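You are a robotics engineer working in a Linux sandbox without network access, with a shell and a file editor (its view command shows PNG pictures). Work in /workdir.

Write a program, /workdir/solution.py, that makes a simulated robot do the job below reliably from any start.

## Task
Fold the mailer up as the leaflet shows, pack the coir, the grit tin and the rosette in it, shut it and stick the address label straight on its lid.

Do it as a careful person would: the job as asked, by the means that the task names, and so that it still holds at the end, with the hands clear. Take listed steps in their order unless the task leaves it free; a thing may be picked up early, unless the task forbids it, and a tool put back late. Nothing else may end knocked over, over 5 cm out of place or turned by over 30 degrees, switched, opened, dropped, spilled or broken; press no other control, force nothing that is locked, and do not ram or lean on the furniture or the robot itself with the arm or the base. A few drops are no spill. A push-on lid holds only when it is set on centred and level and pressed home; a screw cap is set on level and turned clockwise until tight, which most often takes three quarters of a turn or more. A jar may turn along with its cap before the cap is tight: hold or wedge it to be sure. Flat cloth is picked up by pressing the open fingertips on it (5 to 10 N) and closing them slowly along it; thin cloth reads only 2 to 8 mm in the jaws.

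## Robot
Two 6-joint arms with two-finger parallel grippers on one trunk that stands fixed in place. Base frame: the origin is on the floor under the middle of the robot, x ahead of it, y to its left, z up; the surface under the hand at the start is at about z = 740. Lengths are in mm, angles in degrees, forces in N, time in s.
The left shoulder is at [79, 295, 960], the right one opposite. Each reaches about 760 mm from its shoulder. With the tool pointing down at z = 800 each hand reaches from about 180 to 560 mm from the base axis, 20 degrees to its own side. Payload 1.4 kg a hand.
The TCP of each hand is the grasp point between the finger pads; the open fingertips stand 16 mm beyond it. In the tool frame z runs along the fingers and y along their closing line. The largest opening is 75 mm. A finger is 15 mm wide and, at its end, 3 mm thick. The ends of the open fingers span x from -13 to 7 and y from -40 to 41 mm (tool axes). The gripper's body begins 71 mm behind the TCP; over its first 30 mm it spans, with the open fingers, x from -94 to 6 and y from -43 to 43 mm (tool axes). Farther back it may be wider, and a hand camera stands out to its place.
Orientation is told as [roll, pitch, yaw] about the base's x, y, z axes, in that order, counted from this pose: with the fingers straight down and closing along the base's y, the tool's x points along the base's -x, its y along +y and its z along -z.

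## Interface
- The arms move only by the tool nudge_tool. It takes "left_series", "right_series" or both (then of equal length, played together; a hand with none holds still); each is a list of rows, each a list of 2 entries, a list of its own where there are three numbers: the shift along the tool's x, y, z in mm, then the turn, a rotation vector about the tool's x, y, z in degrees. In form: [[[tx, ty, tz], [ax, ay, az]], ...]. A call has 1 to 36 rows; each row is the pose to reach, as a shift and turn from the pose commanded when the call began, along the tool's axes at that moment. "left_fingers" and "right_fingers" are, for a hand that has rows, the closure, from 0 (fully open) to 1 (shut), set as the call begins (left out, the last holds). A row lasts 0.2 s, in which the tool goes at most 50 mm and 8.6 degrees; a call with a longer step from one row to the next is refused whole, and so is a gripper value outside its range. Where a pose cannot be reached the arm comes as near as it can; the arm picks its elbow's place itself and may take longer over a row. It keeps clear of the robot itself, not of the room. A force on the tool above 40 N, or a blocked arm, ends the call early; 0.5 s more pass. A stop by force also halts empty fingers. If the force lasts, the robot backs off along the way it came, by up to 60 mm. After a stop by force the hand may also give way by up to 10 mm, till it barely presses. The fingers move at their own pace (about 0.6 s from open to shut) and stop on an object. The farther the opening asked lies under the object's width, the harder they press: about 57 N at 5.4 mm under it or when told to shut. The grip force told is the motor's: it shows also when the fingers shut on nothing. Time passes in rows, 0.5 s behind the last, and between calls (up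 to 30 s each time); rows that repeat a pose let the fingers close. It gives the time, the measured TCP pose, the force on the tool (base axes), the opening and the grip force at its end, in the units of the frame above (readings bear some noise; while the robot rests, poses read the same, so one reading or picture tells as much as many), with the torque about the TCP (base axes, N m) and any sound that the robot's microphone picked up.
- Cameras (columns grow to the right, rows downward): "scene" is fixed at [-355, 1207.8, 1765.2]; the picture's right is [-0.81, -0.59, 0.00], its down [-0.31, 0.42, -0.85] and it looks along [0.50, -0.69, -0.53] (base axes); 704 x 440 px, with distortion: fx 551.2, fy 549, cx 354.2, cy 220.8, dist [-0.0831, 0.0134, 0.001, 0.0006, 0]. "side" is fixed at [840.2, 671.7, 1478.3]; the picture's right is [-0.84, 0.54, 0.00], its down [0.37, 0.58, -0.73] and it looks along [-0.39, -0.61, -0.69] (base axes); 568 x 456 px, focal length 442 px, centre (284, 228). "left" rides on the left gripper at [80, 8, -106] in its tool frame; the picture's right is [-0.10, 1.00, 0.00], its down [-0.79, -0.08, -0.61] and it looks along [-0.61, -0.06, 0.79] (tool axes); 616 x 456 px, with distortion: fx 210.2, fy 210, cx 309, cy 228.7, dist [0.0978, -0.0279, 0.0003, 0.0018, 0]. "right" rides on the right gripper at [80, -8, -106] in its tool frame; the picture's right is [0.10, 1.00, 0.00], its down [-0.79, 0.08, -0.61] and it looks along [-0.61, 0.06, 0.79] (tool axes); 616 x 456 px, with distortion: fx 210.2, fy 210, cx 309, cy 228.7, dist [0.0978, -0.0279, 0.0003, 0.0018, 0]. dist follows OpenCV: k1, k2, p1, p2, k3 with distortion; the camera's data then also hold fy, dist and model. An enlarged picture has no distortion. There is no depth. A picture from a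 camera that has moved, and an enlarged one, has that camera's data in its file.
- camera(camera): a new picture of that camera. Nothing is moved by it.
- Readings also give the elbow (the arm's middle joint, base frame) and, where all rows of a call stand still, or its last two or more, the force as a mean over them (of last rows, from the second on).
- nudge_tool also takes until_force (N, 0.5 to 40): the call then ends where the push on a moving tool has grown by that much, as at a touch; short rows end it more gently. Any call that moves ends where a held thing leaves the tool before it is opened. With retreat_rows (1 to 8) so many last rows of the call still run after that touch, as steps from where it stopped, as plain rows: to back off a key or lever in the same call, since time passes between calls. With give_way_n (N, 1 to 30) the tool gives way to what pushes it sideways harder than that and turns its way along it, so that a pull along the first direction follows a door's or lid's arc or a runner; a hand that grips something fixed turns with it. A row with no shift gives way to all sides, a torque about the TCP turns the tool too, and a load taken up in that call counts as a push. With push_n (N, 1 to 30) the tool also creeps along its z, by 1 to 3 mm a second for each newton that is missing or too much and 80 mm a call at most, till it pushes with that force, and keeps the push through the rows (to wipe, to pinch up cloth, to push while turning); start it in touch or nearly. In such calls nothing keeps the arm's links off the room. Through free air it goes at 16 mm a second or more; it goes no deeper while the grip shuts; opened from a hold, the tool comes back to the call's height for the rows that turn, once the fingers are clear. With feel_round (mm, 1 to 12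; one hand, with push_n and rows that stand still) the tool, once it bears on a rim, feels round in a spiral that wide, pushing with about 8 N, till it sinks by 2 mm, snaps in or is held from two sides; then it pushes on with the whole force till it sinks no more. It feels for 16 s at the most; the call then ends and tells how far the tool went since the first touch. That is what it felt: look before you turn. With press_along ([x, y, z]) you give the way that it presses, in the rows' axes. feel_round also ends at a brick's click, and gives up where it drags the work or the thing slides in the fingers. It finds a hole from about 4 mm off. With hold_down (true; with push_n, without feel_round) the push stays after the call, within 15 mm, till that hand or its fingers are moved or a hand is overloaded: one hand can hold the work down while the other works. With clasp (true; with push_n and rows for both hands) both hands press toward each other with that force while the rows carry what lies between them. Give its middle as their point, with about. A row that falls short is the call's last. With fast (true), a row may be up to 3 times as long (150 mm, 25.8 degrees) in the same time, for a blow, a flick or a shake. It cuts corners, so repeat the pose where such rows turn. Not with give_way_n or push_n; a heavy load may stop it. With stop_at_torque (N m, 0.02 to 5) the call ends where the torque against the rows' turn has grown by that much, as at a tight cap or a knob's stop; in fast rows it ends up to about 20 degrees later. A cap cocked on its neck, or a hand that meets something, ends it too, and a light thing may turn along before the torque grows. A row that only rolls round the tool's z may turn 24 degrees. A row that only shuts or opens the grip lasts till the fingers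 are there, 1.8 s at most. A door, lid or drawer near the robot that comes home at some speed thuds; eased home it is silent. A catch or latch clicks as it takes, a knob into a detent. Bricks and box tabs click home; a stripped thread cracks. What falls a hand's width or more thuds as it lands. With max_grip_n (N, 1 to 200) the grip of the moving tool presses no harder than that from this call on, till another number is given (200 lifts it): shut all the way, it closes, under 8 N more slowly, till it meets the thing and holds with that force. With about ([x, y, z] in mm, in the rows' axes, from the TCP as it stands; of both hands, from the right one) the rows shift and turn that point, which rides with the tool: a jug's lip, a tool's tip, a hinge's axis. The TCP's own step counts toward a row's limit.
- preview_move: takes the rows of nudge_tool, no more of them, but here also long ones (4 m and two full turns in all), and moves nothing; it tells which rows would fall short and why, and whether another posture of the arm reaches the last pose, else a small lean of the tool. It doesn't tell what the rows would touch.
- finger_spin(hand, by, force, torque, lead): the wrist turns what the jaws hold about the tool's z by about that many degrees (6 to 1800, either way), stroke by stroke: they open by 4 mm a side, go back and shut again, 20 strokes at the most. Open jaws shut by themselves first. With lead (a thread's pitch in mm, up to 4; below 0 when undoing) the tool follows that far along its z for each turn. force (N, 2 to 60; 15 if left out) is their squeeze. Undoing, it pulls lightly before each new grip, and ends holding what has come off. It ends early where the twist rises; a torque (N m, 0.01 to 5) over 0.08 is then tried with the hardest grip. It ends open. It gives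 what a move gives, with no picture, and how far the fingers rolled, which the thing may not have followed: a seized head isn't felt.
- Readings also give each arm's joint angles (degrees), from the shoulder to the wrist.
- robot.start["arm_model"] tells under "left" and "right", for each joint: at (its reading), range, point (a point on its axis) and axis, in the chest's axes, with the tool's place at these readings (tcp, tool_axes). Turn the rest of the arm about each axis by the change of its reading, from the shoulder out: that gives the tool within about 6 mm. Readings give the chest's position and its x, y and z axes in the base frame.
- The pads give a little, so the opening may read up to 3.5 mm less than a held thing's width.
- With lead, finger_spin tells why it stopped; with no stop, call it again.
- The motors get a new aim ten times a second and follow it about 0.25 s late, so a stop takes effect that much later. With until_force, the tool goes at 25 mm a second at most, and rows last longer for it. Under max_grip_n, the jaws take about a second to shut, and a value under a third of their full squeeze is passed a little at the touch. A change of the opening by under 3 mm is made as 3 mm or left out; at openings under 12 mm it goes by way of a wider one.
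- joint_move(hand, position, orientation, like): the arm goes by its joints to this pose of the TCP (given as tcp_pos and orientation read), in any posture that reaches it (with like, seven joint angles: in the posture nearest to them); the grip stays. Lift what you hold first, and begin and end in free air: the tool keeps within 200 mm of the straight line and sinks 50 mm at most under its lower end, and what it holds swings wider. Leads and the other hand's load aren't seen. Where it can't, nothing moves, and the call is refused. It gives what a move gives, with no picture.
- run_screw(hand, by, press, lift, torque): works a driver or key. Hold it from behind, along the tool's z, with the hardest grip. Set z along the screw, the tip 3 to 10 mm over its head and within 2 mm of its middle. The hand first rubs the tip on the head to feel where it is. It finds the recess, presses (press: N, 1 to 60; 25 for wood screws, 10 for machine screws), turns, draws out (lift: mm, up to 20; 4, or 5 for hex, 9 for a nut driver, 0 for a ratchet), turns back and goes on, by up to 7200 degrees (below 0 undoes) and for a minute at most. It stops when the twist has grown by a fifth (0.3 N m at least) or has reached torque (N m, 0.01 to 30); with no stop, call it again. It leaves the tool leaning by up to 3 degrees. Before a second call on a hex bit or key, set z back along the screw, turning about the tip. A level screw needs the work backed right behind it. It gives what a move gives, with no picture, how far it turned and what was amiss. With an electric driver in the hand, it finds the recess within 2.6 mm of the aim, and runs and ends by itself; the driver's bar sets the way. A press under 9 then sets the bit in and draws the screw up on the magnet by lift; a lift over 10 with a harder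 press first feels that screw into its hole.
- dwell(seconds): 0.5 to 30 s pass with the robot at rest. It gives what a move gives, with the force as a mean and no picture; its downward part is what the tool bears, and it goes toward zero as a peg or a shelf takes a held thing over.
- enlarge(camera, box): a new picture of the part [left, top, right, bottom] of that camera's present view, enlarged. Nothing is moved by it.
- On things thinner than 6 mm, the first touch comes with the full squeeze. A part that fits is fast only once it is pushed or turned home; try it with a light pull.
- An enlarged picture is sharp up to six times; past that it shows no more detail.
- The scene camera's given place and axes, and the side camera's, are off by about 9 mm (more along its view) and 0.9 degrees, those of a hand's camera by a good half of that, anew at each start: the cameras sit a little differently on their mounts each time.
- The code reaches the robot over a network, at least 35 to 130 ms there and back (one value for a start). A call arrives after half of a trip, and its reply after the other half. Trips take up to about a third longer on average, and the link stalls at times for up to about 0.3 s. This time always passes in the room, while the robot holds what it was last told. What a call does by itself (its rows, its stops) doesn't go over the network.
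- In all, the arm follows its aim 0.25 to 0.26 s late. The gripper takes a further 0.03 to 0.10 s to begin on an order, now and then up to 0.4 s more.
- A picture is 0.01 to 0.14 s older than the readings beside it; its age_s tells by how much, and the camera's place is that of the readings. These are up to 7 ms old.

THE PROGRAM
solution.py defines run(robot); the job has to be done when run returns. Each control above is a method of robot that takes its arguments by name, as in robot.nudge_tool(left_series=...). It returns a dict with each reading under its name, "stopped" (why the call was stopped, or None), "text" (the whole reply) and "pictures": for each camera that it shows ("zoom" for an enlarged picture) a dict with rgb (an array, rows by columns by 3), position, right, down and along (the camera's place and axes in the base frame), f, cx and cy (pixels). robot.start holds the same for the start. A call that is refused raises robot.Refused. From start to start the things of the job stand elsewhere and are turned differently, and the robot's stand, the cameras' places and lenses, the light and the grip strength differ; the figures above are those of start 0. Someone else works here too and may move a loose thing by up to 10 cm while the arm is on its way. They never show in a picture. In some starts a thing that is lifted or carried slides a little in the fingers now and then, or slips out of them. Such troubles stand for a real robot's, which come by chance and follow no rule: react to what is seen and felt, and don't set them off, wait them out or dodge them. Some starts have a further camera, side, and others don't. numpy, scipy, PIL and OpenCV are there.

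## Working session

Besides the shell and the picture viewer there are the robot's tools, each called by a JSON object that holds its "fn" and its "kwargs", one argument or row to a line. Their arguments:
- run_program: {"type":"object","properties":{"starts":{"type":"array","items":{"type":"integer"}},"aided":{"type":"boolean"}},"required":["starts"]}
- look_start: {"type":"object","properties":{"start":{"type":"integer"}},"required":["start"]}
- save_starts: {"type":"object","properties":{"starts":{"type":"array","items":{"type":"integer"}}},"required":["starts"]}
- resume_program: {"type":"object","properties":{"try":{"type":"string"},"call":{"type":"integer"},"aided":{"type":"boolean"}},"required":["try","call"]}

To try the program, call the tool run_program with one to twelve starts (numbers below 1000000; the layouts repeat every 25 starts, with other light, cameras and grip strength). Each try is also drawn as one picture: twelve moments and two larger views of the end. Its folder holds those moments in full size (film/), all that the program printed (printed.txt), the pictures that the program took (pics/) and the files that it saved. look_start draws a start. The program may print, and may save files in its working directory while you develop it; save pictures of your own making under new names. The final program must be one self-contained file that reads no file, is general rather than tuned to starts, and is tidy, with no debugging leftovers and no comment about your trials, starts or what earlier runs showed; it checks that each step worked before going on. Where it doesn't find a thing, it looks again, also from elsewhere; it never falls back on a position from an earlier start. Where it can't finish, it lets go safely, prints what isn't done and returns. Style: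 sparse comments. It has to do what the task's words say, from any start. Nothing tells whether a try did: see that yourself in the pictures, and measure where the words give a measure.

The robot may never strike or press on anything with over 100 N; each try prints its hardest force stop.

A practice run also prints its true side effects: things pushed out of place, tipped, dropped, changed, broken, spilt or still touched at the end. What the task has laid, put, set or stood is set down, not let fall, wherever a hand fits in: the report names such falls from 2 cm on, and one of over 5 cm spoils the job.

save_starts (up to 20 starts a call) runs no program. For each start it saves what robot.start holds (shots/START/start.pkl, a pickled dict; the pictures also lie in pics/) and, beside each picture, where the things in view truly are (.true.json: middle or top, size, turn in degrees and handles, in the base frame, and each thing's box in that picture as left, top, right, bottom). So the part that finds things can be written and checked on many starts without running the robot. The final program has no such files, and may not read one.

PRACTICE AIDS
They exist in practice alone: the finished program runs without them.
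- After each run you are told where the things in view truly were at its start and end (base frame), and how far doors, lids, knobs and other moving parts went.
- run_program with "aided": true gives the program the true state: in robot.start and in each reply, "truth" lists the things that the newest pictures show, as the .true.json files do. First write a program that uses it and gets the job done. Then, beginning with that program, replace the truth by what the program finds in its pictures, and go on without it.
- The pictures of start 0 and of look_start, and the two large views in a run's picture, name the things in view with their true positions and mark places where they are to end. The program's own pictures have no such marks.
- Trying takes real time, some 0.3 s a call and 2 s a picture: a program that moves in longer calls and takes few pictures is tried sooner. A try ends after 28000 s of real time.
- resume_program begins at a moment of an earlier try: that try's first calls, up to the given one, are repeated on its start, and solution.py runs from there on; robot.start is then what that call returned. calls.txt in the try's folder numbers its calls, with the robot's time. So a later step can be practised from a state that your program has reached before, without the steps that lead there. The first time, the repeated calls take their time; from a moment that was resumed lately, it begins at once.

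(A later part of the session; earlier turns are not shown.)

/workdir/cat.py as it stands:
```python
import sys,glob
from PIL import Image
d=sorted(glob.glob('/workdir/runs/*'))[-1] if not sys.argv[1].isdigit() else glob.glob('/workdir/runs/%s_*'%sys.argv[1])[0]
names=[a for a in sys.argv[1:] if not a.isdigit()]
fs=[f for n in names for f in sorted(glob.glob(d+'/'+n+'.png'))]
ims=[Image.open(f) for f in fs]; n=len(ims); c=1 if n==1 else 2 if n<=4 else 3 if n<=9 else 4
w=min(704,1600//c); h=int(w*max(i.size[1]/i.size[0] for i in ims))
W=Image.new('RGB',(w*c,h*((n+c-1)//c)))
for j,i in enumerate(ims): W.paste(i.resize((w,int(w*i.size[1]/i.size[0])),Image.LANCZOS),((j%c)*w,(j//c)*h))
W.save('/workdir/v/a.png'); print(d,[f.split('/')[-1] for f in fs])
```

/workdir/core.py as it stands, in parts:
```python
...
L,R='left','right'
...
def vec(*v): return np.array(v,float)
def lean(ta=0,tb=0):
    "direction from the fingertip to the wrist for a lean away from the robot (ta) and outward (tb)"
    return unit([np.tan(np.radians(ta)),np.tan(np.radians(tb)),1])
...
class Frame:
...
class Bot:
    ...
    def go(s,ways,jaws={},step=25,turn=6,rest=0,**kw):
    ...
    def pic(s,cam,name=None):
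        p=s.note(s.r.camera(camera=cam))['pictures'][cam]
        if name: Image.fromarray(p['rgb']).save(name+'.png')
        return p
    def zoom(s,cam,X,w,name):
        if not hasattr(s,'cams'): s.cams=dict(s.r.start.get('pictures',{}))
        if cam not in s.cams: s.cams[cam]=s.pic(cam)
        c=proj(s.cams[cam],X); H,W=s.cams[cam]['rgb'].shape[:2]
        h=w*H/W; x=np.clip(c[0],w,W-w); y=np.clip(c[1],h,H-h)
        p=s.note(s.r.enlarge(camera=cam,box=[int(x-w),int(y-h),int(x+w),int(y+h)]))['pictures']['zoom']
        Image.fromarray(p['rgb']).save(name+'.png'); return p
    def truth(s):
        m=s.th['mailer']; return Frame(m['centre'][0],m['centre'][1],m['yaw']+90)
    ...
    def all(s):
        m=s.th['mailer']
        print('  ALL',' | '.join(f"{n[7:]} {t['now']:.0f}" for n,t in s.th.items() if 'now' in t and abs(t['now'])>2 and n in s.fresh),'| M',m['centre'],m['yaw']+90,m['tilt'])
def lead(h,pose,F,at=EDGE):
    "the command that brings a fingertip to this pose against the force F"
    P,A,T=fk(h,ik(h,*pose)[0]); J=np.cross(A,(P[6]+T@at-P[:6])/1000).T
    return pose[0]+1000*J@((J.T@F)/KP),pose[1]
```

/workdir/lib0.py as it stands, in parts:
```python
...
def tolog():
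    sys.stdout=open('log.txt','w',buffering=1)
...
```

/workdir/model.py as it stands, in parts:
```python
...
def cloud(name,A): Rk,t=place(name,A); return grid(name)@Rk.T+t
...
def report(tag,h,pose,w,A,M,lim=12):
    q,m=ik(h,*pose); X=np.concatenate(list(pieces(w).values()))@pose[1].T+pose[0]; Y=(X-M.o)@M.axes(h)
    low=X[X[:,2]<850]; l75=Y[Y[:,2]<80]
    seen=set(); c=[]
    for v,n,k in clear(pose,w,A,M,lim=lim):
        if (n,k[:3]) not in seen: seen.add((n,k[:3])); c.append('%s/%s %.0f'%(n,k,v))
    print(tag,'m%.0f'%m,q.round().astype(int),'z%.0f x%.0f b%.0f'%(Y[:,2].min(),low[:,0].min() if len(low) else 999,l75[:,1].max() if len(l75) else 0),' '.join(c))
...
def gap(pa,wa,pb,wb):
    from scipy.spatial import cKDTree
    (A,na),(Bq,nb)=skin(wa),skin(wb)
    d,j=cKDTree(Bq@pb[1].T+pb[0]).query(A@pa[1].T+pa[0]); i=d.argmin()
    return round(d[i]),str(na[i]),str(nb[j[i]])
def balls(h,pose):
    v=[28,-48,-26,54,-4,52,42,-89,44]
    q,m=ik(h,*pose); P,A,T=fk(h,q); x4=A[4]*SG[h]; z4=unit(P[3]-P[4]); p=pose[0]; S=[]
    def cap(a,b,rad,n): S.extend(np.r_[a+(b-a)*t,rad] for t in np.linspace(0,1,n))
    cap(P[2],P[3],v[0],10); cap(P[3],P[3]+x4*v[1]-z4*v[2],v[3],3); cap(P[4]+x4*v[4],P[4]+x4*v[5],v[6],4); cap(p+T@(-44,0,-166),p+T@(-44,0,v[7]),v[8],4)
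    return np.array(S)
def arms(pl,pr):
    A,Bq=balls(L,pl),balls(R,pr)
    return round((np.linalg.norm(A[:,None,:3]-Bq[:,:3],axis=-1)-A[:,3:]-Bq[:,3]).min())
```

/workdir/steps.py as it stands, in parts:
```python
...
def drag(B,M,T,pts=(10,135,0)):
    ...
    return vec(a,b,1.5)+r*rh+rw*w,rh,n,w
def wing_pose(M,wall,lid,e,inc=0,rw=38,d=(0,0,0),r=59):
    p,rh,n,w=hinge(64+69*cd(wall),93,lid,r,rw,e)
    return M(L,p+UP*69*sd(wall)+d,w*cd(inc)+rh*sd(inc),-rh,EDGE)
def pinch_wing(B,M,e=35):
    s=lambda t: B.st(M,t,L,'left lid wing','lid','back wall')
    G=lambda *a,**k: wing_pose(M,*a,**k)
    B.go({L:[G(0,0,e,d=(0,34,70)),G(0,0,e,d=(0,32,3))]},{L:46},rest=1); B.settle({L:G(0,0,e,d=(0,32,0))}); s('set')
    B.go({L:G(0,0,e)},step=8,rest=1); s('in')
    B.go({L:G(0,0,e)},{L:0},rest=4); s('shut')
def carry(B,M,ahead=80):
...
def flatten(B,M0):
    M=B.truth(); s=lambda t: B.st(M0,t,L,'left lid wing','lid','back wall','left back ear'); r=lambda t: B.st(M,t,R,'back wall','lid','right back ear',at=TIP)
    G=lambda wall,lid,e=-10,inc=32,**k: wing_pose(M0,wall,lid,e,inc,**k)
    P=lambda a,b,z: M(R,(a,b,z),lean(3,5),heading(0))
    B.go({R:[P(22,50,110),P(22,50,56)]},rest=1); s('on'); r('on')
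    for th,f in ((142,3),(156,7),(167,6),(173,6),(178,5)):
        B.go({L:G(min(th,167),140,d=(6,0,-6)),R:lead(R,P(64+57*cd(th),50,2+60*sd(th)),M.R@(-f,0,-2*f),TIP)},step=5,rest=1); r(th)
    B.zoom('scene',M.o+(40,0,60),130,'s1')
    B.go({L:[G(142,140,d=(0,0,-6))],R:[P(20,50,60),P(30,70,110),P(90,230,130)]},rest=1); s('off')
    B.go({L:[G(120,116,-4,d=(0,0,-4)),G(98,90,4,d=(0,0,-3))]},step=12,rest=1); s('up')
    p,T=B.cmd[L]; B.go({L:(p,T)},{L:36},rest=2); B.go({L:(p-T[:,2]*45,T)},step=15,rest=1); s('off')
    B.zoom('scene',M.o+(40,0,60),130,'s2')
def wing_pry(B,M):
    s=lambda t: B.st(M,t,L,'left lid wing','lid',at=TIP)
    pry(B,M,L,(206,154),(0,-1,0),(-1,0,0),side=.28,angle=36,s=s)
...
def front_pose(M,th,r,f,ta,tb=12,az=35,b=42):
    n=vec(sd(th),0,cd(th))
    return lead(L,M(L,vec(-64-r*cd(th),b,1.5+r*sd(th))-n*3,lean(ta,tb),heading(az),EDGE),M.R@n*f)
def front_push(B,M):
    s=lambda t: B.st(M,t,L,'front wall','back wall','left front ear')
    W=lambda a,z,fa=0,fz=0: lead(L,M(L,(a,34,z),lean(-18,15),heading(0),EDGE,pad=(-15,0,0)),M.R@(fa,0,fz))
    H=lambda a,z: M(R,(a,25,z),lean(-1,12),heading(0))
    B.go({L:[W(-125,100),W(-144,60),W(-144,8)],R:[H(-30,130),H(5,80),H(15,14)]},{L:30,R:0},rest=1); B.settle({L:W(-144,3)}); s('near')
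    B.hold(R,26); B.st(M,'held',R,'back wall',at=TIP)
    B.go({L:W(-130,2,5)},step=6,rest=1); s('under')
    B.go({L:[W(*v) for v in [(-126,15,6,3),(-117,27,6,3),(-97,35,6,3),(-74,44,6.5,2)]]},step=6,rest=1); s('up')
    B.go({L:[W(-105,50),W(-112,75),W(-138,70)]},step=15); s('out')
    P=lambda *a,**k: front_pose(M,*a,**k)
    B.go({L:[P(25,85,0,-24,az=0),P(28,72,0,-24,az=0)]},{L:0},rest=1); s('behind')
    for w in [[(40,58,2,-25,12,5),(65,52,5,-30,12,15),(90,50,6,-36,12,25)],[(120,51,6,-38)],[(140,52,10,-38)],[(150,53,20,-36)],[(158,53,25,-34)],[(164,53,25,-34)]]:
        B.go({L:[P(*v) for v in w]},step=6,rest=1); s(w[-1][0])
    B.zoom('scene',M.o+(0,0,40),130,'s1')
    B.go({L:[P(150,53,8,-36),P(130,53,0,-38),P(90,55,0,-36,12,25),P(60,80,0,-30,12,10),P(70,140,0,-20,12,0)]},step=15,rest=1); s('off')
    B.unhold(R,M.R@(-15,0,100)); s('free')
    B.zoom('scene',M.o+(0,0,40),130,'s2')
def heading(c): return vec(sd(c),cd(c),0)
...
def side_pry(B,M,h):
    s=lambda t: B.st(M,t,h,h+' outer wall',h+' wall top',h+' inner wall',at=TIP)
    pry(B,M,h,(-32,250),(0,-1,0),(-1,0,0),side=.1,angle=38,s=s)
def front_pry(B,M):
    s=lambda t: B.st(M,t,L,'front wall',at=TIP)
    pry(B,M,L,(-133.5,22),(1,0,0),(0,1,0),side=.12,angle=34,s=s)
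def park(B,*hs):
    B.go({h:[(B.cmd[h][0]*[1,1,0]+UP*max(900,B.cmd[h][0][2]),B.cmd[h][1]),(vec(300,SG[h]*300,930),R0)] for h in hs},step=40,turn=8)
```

View /workdir/v/a.png

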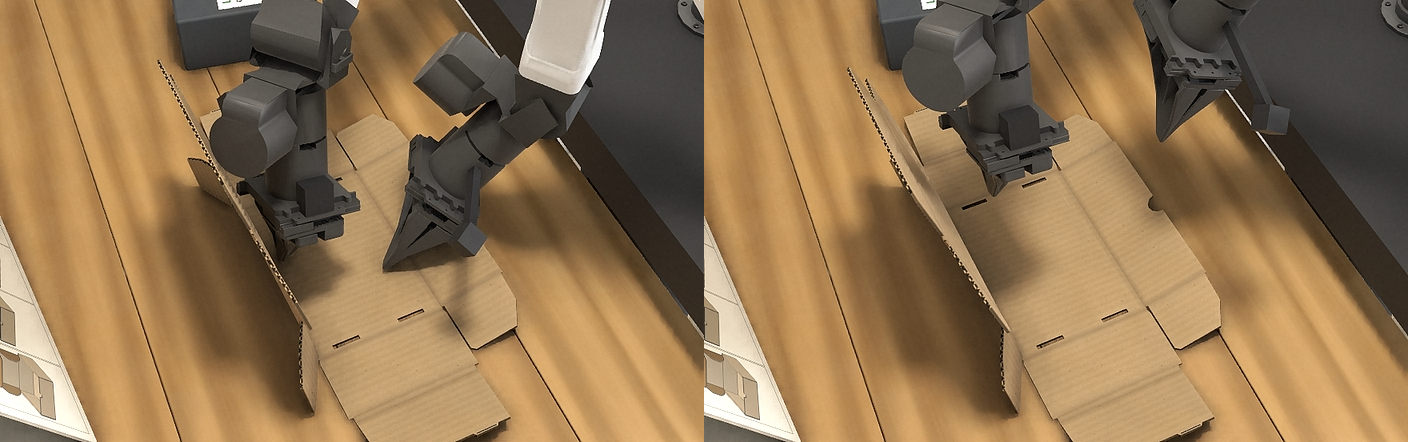

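```bash
cd /workdir && python3 - <<'E'
s=open('model.py').read()
s=s.replace("""    seen=set(); c=[]
""","""    seen=set(); c=['ARM/%s %.0f'%(n,v) for v,n in wrist(h,pose,A,M) if v<lim+8][:1]
""")
s+='''def wrist(h,pose,A,M,names=('lid','tuck','wingL','wingR')):
    S=balls(h,pose)[:17]; out=[]
    for n in names:
        X=cloud(n,A)@M.R.T+M.o
        out.append(((np.linalg.norm(X[:,None]-S[:,:3],axis=-1)-S[:,3]+6).min(),n))
    return sorted(out)
'''
open('model.py','w').write(s)
E
cat > t1.py <<'E'
from model import *
from steps import *
M=Frame(395,53,0)
for ta in (3,8,12):
  for th,r in ((158,60),(150,55)):
    P=M(R,(64+r*cd(th),50,3+r*sd(th)),lean(ta,5),heading(0))
    for lid in (110,100):
        report('%d %d %d %d'%(ta,th,r,lid),R,P,0,dict(back=th,lid=lid-th,be=-50),M)
M0=Frame(410,65,0)
for e,inc in ((0,32),(6,32),(-5,32)):
    l=wing_pose(M0,152,104,e,inc); print(ik(L,*l),gap(l,2,P,0),arms(l,P))
M=Frame(411,53,3)
for hp in [(15,25,-1,12,0),(15,25,-6,12,0),(20,25,-8,15,0)]:
  a,b,ta,tb,c=hp; H=M(R,(a,b,3),lean(ta,tb),heading(c))
  for lid in (0,-20):
    report('H%d'%lid,R,H,0,dict(back=91,lid=lid,front=110,be=-31),M)
  W=lambda a,z: M(L,(a,34,z),lean(-18,15),heading(0),EDGE,pad=(-15,0,0))
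  print(arms(W(-74,44),H),[arms(front_pose(M,*v),H) for v in [(65,52,5,-30,12,15),(90,50,6,-36,12,25),(120,51,6,-38),(150,53,20,-36),(164,53,25,-34)]])
E
python3 t1.py
```

```text
3 158 60 110 m24 [ 43  58  64  57  84 -47] z25 x365 b58 lid/body -2 back/tip+ -1 lid/tip+ 4 lid/root+ 8 lid/fin+ 8
3 158 60 100 m24 [ 43  58  64  57  84 -47] z25 x365 b58 ARM/tuck 11 lid/body -14 lid/root+ -2 lid/fin+ -2 back/tip+ -1 lid/neck 0 lid/tip+ 4 tuck/neck 5 wingR/cam 6 tuck/body 10 tuck/motor 10
3 150 55 110 m21 [ 43  59  60  60  84 -47] z30 x373 b58 back/tip+ -1 lid/body 0 lid/tip+ 7 lid/root+ 9 lid/fin+ 11
3 150 55 100 m21 [ 43  59  60  60  84 -47] z30 x373 b58 ARM/tuck 14 lid/body -11 back/tip+ -1 lid/fin+ 1 lid/root+ 1 lid/neck 3 lid/tip+ 7 wingR/cam 8 tuck/neck 9
8 158 60 110 m16 [ 42  63  54  66  81 -48] z25 x373 b58 back/tip+ -1 lid/tip+ 4 lid/body 4 lid/fin+ 10 lid/root+ 11
8 158 60 100 m16 [ 42  63  54  66  81 -48] z25 x373 b58 lid/body -8 back/tip+ -1 lid/root+ 4 lid/fin+ 4 lid/tip+ 4 tuck/body 6 lid/neck 8
8 150 55 110 m13 [ 41  64  50  68  81 -49] z30 x397 b58 back/tip+ -1 lid/body 5 lid/tip+ 8
8 150 55 100 m13 [ 41  64  50  68  81 -49] z30 x397 b58 lid/body -5 back/tip+ -1 lid/root+ 6 lid/fin+ 7 lid/tip+ 8 tuck/body 9 lid/neck 10
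12 158 60 110 m9 [ 41  68  45  73  78 -49] z24 x378 b58 back/tip+ -1 lid/tip+ 4 lid/body 8 lid/fin+ 11
12 158 60 100 m9 [ 41  68  45  73  78 -49] z24 x378 b58 lid/body -2 back/tip+ -1 lid/tip+ 4 lid/root+ 7 lid/fin+ 9 tuck/body 12
12 150 55 110 m6 [ 40  70  38  77  79 -50] z29 x402 b58 back/tip+ -1 lid/tip+ 8 lid/body 10
12 150 55 100 m6 [ 40  70  38  77  79 -50] z29 x402 b58 back/tip+ -1 lid/body -1 lid/tip+ 8 lid/root+ 10 lid/fin+ 12
(array([ -4.4,  19.7, 125.9,  27.5,  31.2, -98.3]), np.float64(19.69914724867361)) (94, 'tip+', 'root+') 139
(array([ -4.5,  15.8, 133.7,  13.9,  31. , -86.8]), np.float64(28.951572689453165)) (95, 'tip+', 'root+') 144
(array([  -4.1,   23.2,  119.4,   37.8,   32.1, -107.1]), np.float64(10.919526935947673)) (94, 'tip+', 'root+') 134
H0 m25 [ 43  60  65  47  81 -50] z2 x379 b47 ARM/tuck -27 base/tip- -1 lid/body 5 back/body 6 front/body 11
H-20 m25 [ 43  60  65  47  81 -50] z2 x379 b47 ARM/lid 16 base/tip- -1 back/body 6 lid/body 6 front/body 11
-16 [40, 45, 45, 42, 54]
H0 m34 [ 44  56  73  39  85 -49] z2 x371 b47 ARM/tuck -9 base/tip- -1 front/body 5 back/body 11 lid/body 11
H-20 m34 [ 44  56  73  39  85 -49] z2 x371 b47 base/tip- -1 front/body 5 back/body 11 lid/body 11
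-29 [23, 28, 29, 32, 45]
H0 m40 [ 43  53  78  33  84 -50] z1 x373 b51 ARM/tuck -8 base/tip+ -1 front/body 7 lid/body 9 back/body 10
H-20 m40 [ 43  53  78  33  84 -50] z1 x373 b51 base/tip+ -1 front/body 7 back/body 10 lid/body 10
-25 [22, 27, 28, 34, 47]
```

```bash
cd /workdir && python3 - <<'E'
s=open('steps.py').read()
s=s.replace("def wing_pose(M,wall,lid,e,inc=0,rw=38,d=(0,0,0),r=59):","def wing_pose(M,wall,lid,e,inc=0,rw=56,d=(0,0,0),r=69):")
s=s.replace("w*cd(inc)+rh*sd(inc),-rh,EDGE)","w*cd(inc)+rh*sd(inc),-rh,vec(-3,0,-2))")
i=s.index("    G=lambda wall,lid,e=-10,inc=32,**k"); j=s.index('def wing_pry')
s=s[:i]+'''    G=lambda wall,lid,e=-10,f=0,dz=0: lead(L,wing_pose(M,wall,lid,e,32,r=66,d=(0,0,dz)),f*M.R@(sd(lid),0,-cd(lid)))
    P=lambda a,b,z,ta=7: M(R,(a,b,z),lean(ta,5),heading(0))
    B.go({R:[P(22,50,110,0),P(22,50,56)]},rest=1); s('on'); r('on')
    for th,f in ((142,3),(156,7),(167,6),(173,6),(178,5)):
        B.go({L:G(min(th,160),138,dz=-4),R:lead(R,P(64+57*cd(th),50,2+60*sd(th)),M.R@(-f,0,-2*f),TIP)},step=5,rest=1); r(th)
    B.go({L:[G(158,120,-3,3),G(158,102,4,4)]},step=8,rest=1); s('bent'); r('bent')
    B.zoom('scene',M.o+(40,0,60),130,'s1')
    B.go({L:[G(155,130,-6),G(140,132,-8,0,-5)],R:[B.cmd[R],P(20,50,60)]},step=12); s('eased')
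    B.go({R:[P(40,70,110,0),P(90,230,130,0)]}); s('off')
    B.go({L:[G(120,100,2,0,-4),G(94,70,12,0,-3)]},step=12,rest=1); s('up')
    p,T=B.cmd[L]; B.go({L:(p,T)},{L:36},rest=2); B.go({L:(p-T[:,2]*45,T)},step=15,rest=1); s('off')
    B.zoom('scene',M.o+(40,0,60),130,'s2')
'''+s[j:]
s=s.replace("""    W=lambda a,z,fa=0,fz=0: lead(L,M(L,(a,34,z),lean(-18,15),heading(0),EDGE,pad=(-15,0,0)),M.R@(fa,0,fz))
    H=lambda a,z: M(R,(a,25,z),lean(-1,12),heading(0))""","""    W=lambda a,z,fa=0,fz=0,tb=15: lead(L,M(L,(a,40,z),lean(-18,tb),heading(0),EDGE,pad=(-15,0,0)),M.R@(fa,0,fz))
    H=lambda a,z: M(R,(a,25,z),lean(-3,14),heading(0))""")
s=s.replace("H(5,80),H(15,14)","H(5,80),H(19,14)").replace("(-117,27,6,3),(-97,35,6,3),(-74,44,6.5,2)]","(-117,27,6,3,18),(-97,35,6,3,24),(-76,44,6.5,2,30)]").replace("[W(-105,50),W(-112,75),W(-138,70)]","[W(-105,50,0,0,24),W(-112,80),W(-138,75)]")
open('steps.py','w').write(s)
E
grep -n "wing_pose" steps.py | head -3; cat runs/078_start15/calls.txt | sed -n '52,75p' | awk '{printf "%s:%s ",$1,$2}'
cat > solution.py <<'E'
import sys; sys.path.insert(0,'/workdir')
from steps import *
def run(robot):
    tolog(); B=Bot(robot)
    drag(B,B.truth(),Frame(372,72,0)); park(B,R)
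    front_pry(B,B.truth()); side_pry(B,B.truth(),L); park(B,L); side_pry(B,B.truth(),R); B.all()
    if B.th['mailer right inner wall']['now']<10: side_pry(B,B.truth(),R)
    drag(B,B.truth(),Frame(325,75,2)); park(B,R)
    wing_pry(B,B.truth()); M=B.truth(); pinch_wing(B,M); M=carry(B,M); flatten(B,M); park(B,L,R); B.pic('scene'); B.all()
    front_push(B,B.truth()); park(B,L,R); B.pic('scene'); B.all()
E
```

```text
17:def wing_pose(M,wall,lid,e,inc=0,rw=56,d=(0,0,0),r=69):
22:    G=lambda *a,**k: wing_pose(M,*a,**k)
28:    G=lambda th,e,inc=0,**k: wing_pose(M,th,th,e,inc,**k)
52:111.6 53:113.2 54:114.4 55:116.1 56:117.3 57:119.1 58:120.4 59:122.0 60:124.5 61:127.9 62:129.5 63:130.7 64:132.8 65:133.8 66:135.4 67:136.4 68:137.6 69:138.6 70:145.2 71:149.8 72:151.0 73:152.6 74:157.2 75:158.4 
```

{"fn": "run_program", "kwargs": {
  "starts": [15],
  "aided": true
}}

```text
start 15: the program crashed; ended at 221 s after 109 calls; force stops 3, the hardest at 40 N; side effects: none; picture: runs/080_start15/film.png
truly, at the start (base frame, mm): mailer middle [368.0, 19.0, 741.0], turned -91.0 degrees; coir middle [482.0, 425.0, 760.0], turned -83.0 degrees; mailer inside top [372.0, 19.0, 743.0], turned -91.0 degrees; grit tin middle [398.0, 415.0, 760.0], turned -83.0 degrees; rosette middle [315.0, 407.0, 766.0], turned -83.0 degrees; address label middle [375.0, -320.0, 815.0], turned -100.0 degrees; mailer right front ear middle [269.0, -109.0, 741.0], turned to -0.0 degrees (shut 90.0, open 0.0); mailer front wall middle [269.0, 20.0, 741.0], turned to 0.0 degrees (shut 90.0, open 0.0); mailer right outer wall middle [366.0, -119.0, 741.0], turned to 0.0 degrees (shut 90.0, open 0.0); mailer right wall top middle [365.0, -157.0, 741.0], turned to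 0.0 degrees (shut 90.0, open 0.0); mailer right inner wall middle [365.0, -194.0, 741.0], turned to 0.0 degrees (shut 90.0, open 0.0); mailer left front ear middle [272.0, 149.0, 741.0], turned to -0.0 degrees (shut 90.0, open 0.0); mailer right back ear middle [463.0, -111.0, 741.0], turned to 0.0 degrees (shut 90.0, open 0.0); mailer back wall middle [466.0, 18.0, 741.0], turned to -0.0 degrees (shut 90.0, open 0.0); mailer left outer wall middle [369.0, 157.0, 741.0], turned to 0.0 degrees (shut 90.0, open 0.0); goods board middle [398.0, 415.0, 744.0], turned -83.0 degrees
truly, at the end (base frame, mm): mailer middle [334.0, 69.0, 741.0], turned -89.0 degrees; coir middle [482.0, 425.0, 760.0], turned -83.0 degrees; mailer inside top [338.0, 69.0, 743.0], turned -89.0 degrees; grit tin middle [398.0, 415.0, 760.0], turned -83.0 degrees; rosette middle [315.0, 407.0, 766.0], turned -83.0 degrees; address label middle [375.0, -320.0, 815.0], turned -100.0 degrees; mailer front wall middle [235.0, 66.0, 742.0], turned to 0.1 degrees (shut 90.0, open 0.0); mailer left front ear middle [233.0, 195.0, 742.0], turned to 0.1 degrees (shut 90.0, open 0.0); mailer right outer wall middle [337.0, -69.0, 742.0], turned to 0.0 degrees (shut 90.0, open 0.0); mailer back wall middle [432.0, 71.0, 742.0], turned to 0.0 degrees (shut 90.0, open 0.0); mailer right front ear middle [240.0, -62.0, 742.0], turned to 0.0 degrees (shut 90.0, open 0.0); mailer right back ear middle [434.0, -57.0, 742.0], turned to 0.1 degrees (shut 90.0, open 0.0); mailer right wall top middle [338.0, -107.0, 742.0], turned to 0.5 degrees (shut 90.0, open 0.0); mailer left outer wall middle [330.0, 207.0, 742.0], turned to 0.0 degrees (shut 90.0, open 0.0); mailer right inner wall middle [339.0, -143.0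, 749.0], turned to 12.5 degrees (shut 90.0, open 0.0); mailer left wall top middle [329.0, 245.0, 742.0], turned to 0.1 degrees (shut 90.0, open 0.0)
truly, parts that move: mailer right front ear turns from 90 (shut) to 0 (open) degrees: -0 at the start, -0 to -0 on the way, 0 at the end; mailer front wall turns from 90 (shut) to 0 (open) degrees: 0 at the start, 0 to 0.4 on the way, 0.1 at the end; mailer right outer wall turns from 90 (shut) to 0 (open) degrees: 0 at the start, -0.2 to 0.1 on the way, 0 at the end; mailer right wall top turns from 90 (shut) to 0 (open) degrees: 0 at the start, -1.7 to 1 on the way, 0.5 at the end; mailer right inner wall turns from 90 (shut) to 0 (open) degrees: 0 at the start, 0 to 36.7 on the way, 12.5 at the end; mailer left front ear turns from 90 (shut) to 0 (open) degrees: -0 at the start, -0 to 0.1 on the way, 0.1 at the end; mailer right back ear turns from 90 (shut) to 0 (open) degrees: 0 at the start, 0 to 0.1 on the way, 0.1 at the end; mailer back wall turns from 90 (shut) to 0 (open) degrees: -0 at the start, -0.1 to -0 on the way, 0 at the end
Traceback (most recent call last):
  File "solution.py", line 10, in run
    front_push(B,B.truth()); park(B,L,R); B.pic('scene'); B.all()
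    ~~~~~~~~~~^^^^^^^^^^^^^
  File "/workdir/steps.py", line 86, in front_push
    B.go({L:[W(-125,100),W(-144,60),W(-144,8)],R:[H(-30,130),H(5,80),H(19,14)]},{L:30,R:0},rest=1); B.settle({L:W(-144,3)}); s('near')
                                                                                                    ~~~~~~~~^^^^^^^^^^^^^^^
  File "/workdir/core.py", line 73, in settle
    s.shift({h:[v*.8]*2 for h,v in e.items()})
    ~~~~~~~^^^^^^^^^^^^^^^^^^^^^^^^^^^^^^^^^^^
  File "/workdir/core.py", line 68, in shift
    return s.send({h:[(s.cmd[h][0]+d,s.cmd[h][1]) for d in ds] for h,ds in ways.items()},jaws,**kw)
           ~~~~~~^^^^^^^^^^^^^^^^^^^^^^^^^^^^^^^^^^^^^^^^^^^^^^^^^^^^^^^^^^^^^^^^^^^^^^^^^^^^^^^^^^
  File "/workdir/core.py", line 51, in send
    r=s.note(s.r.nudge_tool(**a))
             ~~~~~~~~~~~~~~^^^^^
Refused: row 1 steps farther than a row can; nothing moved
```

```bash
cd /workdir && ./lg | grep -v '^\(down\|slid\|eased l...-\?[0-9]*\. [12][0-9][0-9]\.   \|pressed\|open\|drag\)'; python3 cat.py 's*'
```

```text
up l [ 11. 144.  65.] F [ 0.  0. -3.] w0 oF-2  u [0 0] M -3 -13 2 r-1 t0
eased l [-93.  26.   3.] F [-0. -2.  4.] w75 oF0 fw=0 u [-3  6] M 0 0 2 r0 t0
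 -0.06 0.07 0.09 1.03  STOP stopped in row 1 (left hand): the force on the tool passed its limit at 40 N (the readings are from after the stop); the
shut l [-93.  26.   1.] F [-3.  1.  5.] w72 oF-1 fw=0 u [-1  6] M 0 0 2 r0 t0
roll l [-93.  25.  23.] F [ 5. -3. 28.] w72 oF-1 fw=0 u [35  6] M 0 0 1 r0 t0
off l [-103.   26.   42.] F [ 5. -3. -3.] w74 oF-1 fw=0 u [33  6] M -2 1 2 r0 t0
 -0.03 0.06 0.33 1.01shut l [-39. 205.  -1.] F [ 0.  8. 24.] w72 oF-0 low=-0 lwt=0 liw=0 u [-4  1] M 0 -6 2 r1 t0
roll l [-38. 203.  25.] F [ 0. -6. 29.] w71 oF-1 low=-0 lwt=4 liw=38 u [ -5 -39] M -1 -6 2 r1 t0
  SHORT left  (row 1: the arm can't take that pose from this posture; short by 0.0 mm and 4.0 degrees)
off l [-35. 213.  47.] F [ 3. -2. -2.] w75 oF-0 low=0 lwt=-0 liw=14 u [ -6 -39] M -2 -4 2 r1 t0
eased r [-33. 207.   2.] F [1. 0. 6.] w75 oF-1 row=-0 rwt=-0 riw=0 u [-5  3] M 0 2 2 r0 t0
 -0.00 0.71shut r [-35. 206.  -0.] F [ 3. -4. 25.] w68 oF-1 row=-0 rwt=-1 riw=1 u [-5  3] M 0 1 2 r0 t0
roll r [-37. 202.  16.] F [ 1.  5. 26.] w67 oF-1 row=-0 rwt=1 riw=37 u [ -4 -35] M -6 1 2 r1 t0
off r [-35. 215.  36.] F [ 3.  5. -2.] w75 oF-0 row=0 rwt=-2 riw=12 u [ -5 -33] M -6 -4 2 r1 t0
  ALL right inner wall 12 | left inner wall 14 | M [359.0, 52.0, 742.0] 1.0 0
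up l [ -4. 140.  67.] F [-1.  0. -3.] w0 oF-4  u [1 0] M 6 -6 2 r0 t0
 -0.07 0.03 0.41 0.94shut l [203. 115.  -3.] F [-2.  6. 25.] w70 oF-1 llw=0 l=0 u [-15   1] M 0 0 2 r0 t0
  STOP stopped in row 14 (left hand): the force on the tool passed its limit at 40 N (the readings are from after the stop); th
roll l [208. 116.  25.] F [-8.  4.  4.] w55 oF-1 llw=40 l=0 u [-17 -37] M -1 0 2 r0 t0
off l [207. 135.  58.] F [10. -5. -2.] w75 oF0 llw=12 l=0 u [-17 -37] M -1 -1 2 r-1 t0
set l [192. 156.  24.] F [-10.  -2.   4.] w46 oF-1 llw=12 l=0 bw=-0 u [ 1 55] M 0 0 2 r0 t0
  STOP stopped in row 5 (left hand): the force on the tool passed its limit at 40 N (the readings are from after the stop); the
in l [195. 145.  27.] F [-12.  -4.   4.] w46 oF-0 llw=12 l=0 bw=-0 u [ 0 54] M 0 0 2 r0 t0
shut l [186. 126.  18.] F [ 7.  2. -4.] w0 oF-1 llw=12 l=0 bw=-0 u [ 1 54] M 0 0 2 r0 t0
held l [186. 126.  18.] F [ 4.  0. -2.] w0 oF26 llw=12 l=0 bw=-0 lbe=0 u [ 1 54] M 0 0 1 r0 t0
rest l [141. 132. 100.] F [-4. -3.  2.] w0 oF24 llw=13 l=? bw=-0 lbe=0 u [-1 67] M 0 0 1 r0 t0
free l [140. 132. 100.] F [-2. -0.  2.] w0 oF-4 llw=13 l=? bw=0 lbe=0 u [-1 67] M 2 1 1 r0 t0
moved l [134. 132.  96.] F [ 6.  2. -2.] w0 oF2 llw=13 l=-0 bw=0 lbe=? u [-1 67] M -78 1 1 r0 t0
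held l [136. 132.  97.] F [ 6.  3. -2.] w0 oF21 llw=13 l=-0 bw=0 lbe=0 u [-1 67] M -78 1 1 r0 t0
106 l [ 26. 138. 106.] F [ 5.  2. -3.] w0 oF20 llw=13 l=-0 bw=0 lbe=0 u [-7 59] M -78 1 1 r0 t0
free l [ 26. 138. 106.] F [ 5.  3. -1.] w0 oF-4 llw=13 l=? bw=0 lbe=0 u [-8 59] M -76 1 1 r0 t0
away l [ 26. 138. 106.] F [ 5.  2. -2.] w0 oF-3 llw=13 l=? bw=0 lbe=0 u [-7 59] M -76 1 1 r0 t0
  SHORT left   (row 10: joint 6 at its end (1 is at the shoulder); short by 6.0 mm and 3.0 degrees)
142 l [-31. 138.  67.] F [0. 0. 3.] w0 oF-1 llw=13 l=? bw=0 lbe=0 u [-19  56] M -76 1 1 r0 t0
on l [-28. 138.  69.] F [0. 1. 1.] w0 oF1 llw=? l=? bw=0 lbe=0 u [-19  56] M -76 1 1 r0 t0
on r [20. 51. 58.] F [-8. -7.  1.] w0 oF1 bw=0 l=? rbe=0 u [7 5] M 0 0 1 r0 t0
  SHORT left  (row 6: joint 6 at its end (1 is at the shoulder); short by 6.0 mm and 0.0 degrees)
142 r [14. 53. 48.] F [ 2.  2. -0.] w0 oF-4 bw=0 l=? rbe=0 u [7 4] M 0 0 1 r0 t0
  SHORT left  (row 4: joint 6 at its end (1 is at the shoulder); short by 6.0 mm and 1.0 degrees)
156 r [ 5. 52. 36.] F [ 8.  8. -2.] w0 oF-3 bw=0 l=? rbe=0 u [8 4] M 0 0 1 r0 t0
  SHORT left  (row 3: joint 6 at its end (1 is at the shoulder); short by 6.0 mm and 0.0 degrees)
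167 r [-0. 51. 27.] F [ 6.  4. -2.] w0 oF0 bw=0 l=? rbe=0 u [8 5] M 0 0 1 r0 t0
  SHORT left  (row 2: joint 6 at its end (1 is at the shoulder); short by 5.0 mm and 0.0 degrees)
173 r [-4. 52. 19.] F [ 6.  6. -3.] w0 oF-4 bw=0 l=? rbe=0 u [7 5] M 0 0 1 r0 t0
  SHORT left  (row 2: joint 6 at its end (1 is at the shoulder); short by 6.0 mm and 0.0 degrees)
178 r [-5. 49. 16.] F [2. 1. 1.] w0 oF-4 bw=0 l=? rbe=0 u [7 5] M 0 0 1 r0 t0
bent l [-78. 139.  78.] F [-3. -1.  2.] w0 oF1 llw=? l=? bw=0 lbe=? u [-10  58] M -76 1 1 r0 t0
bent r [-4. 48. 15.] F [1. 0. 1.] w0 oF2 bw=0 l=? rbe=0 u [7 5] M 0 0 1 r0 t0
  SHORT left  (row 7: joint 6 at its end (1 is at the shoulder); short by 3.0 mm and 1.0 degrees)
eased l [-102.  138.   71.] F [ 2.  1. -3.] w0 oF-3 llw=? l=? bw=0 lbe=? u [-16  57] M -76 1 1 r0 t0
off l [-102.  138.   71.] F [ 2.  2. -3.] w0 oF-1 llw=? l=? bw=? lbe=0 u [-16  57] M -76 1 1 r0 t0
up l [ -7. 135. 121.] F [-6. -2.  0.] w0 oF-0 llw=13 l=? bw=? lbe=0 u [ 0 57] M -76 1 1 r0 t0
off l [ -6. 172. 146.] F [-6. -3.  0.] w36 oF-1 llw=13 l=? bw=? lbe=0 u [ 0 57] M -76 1 1 r0 t0
  ALL right inner wall 12 | left inner wall 14 | M [334.0, 69.0, 741.0] 1.0 0
  SHORT left   (row 18: the arm would meet the robot's body; short by 6.0 mm and 0.0 degrees)
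  File "solution.py", line 10, in run
    front_push(B,B.truth()); park(B,L,R); B.pic('scene'); B.all()
    ~~~~~~~~~~^^^^^^^^^^^^^
  File "/workdir/steps.py", line 86, in front_push
    B.go({L:[W(-125,100),W(-144,60),W(-144,8)],R:[H(-30,130),H(5,80),H(19,14)]},{L:30,R:0},rest=1); B.settle({L:W(-144,3)}); s('near')
                                                                                                    ~~~~~~~~^^^^^^^^^^^^^^^
  File "/workdir/core.py", line 73, in settle
    s.shift({h:[v*.8]*2 for h,v in e.items()})
108 221.0 s nudge_tool
/workdir/runs/080_start15 ['s1.png', 's2.png']
```

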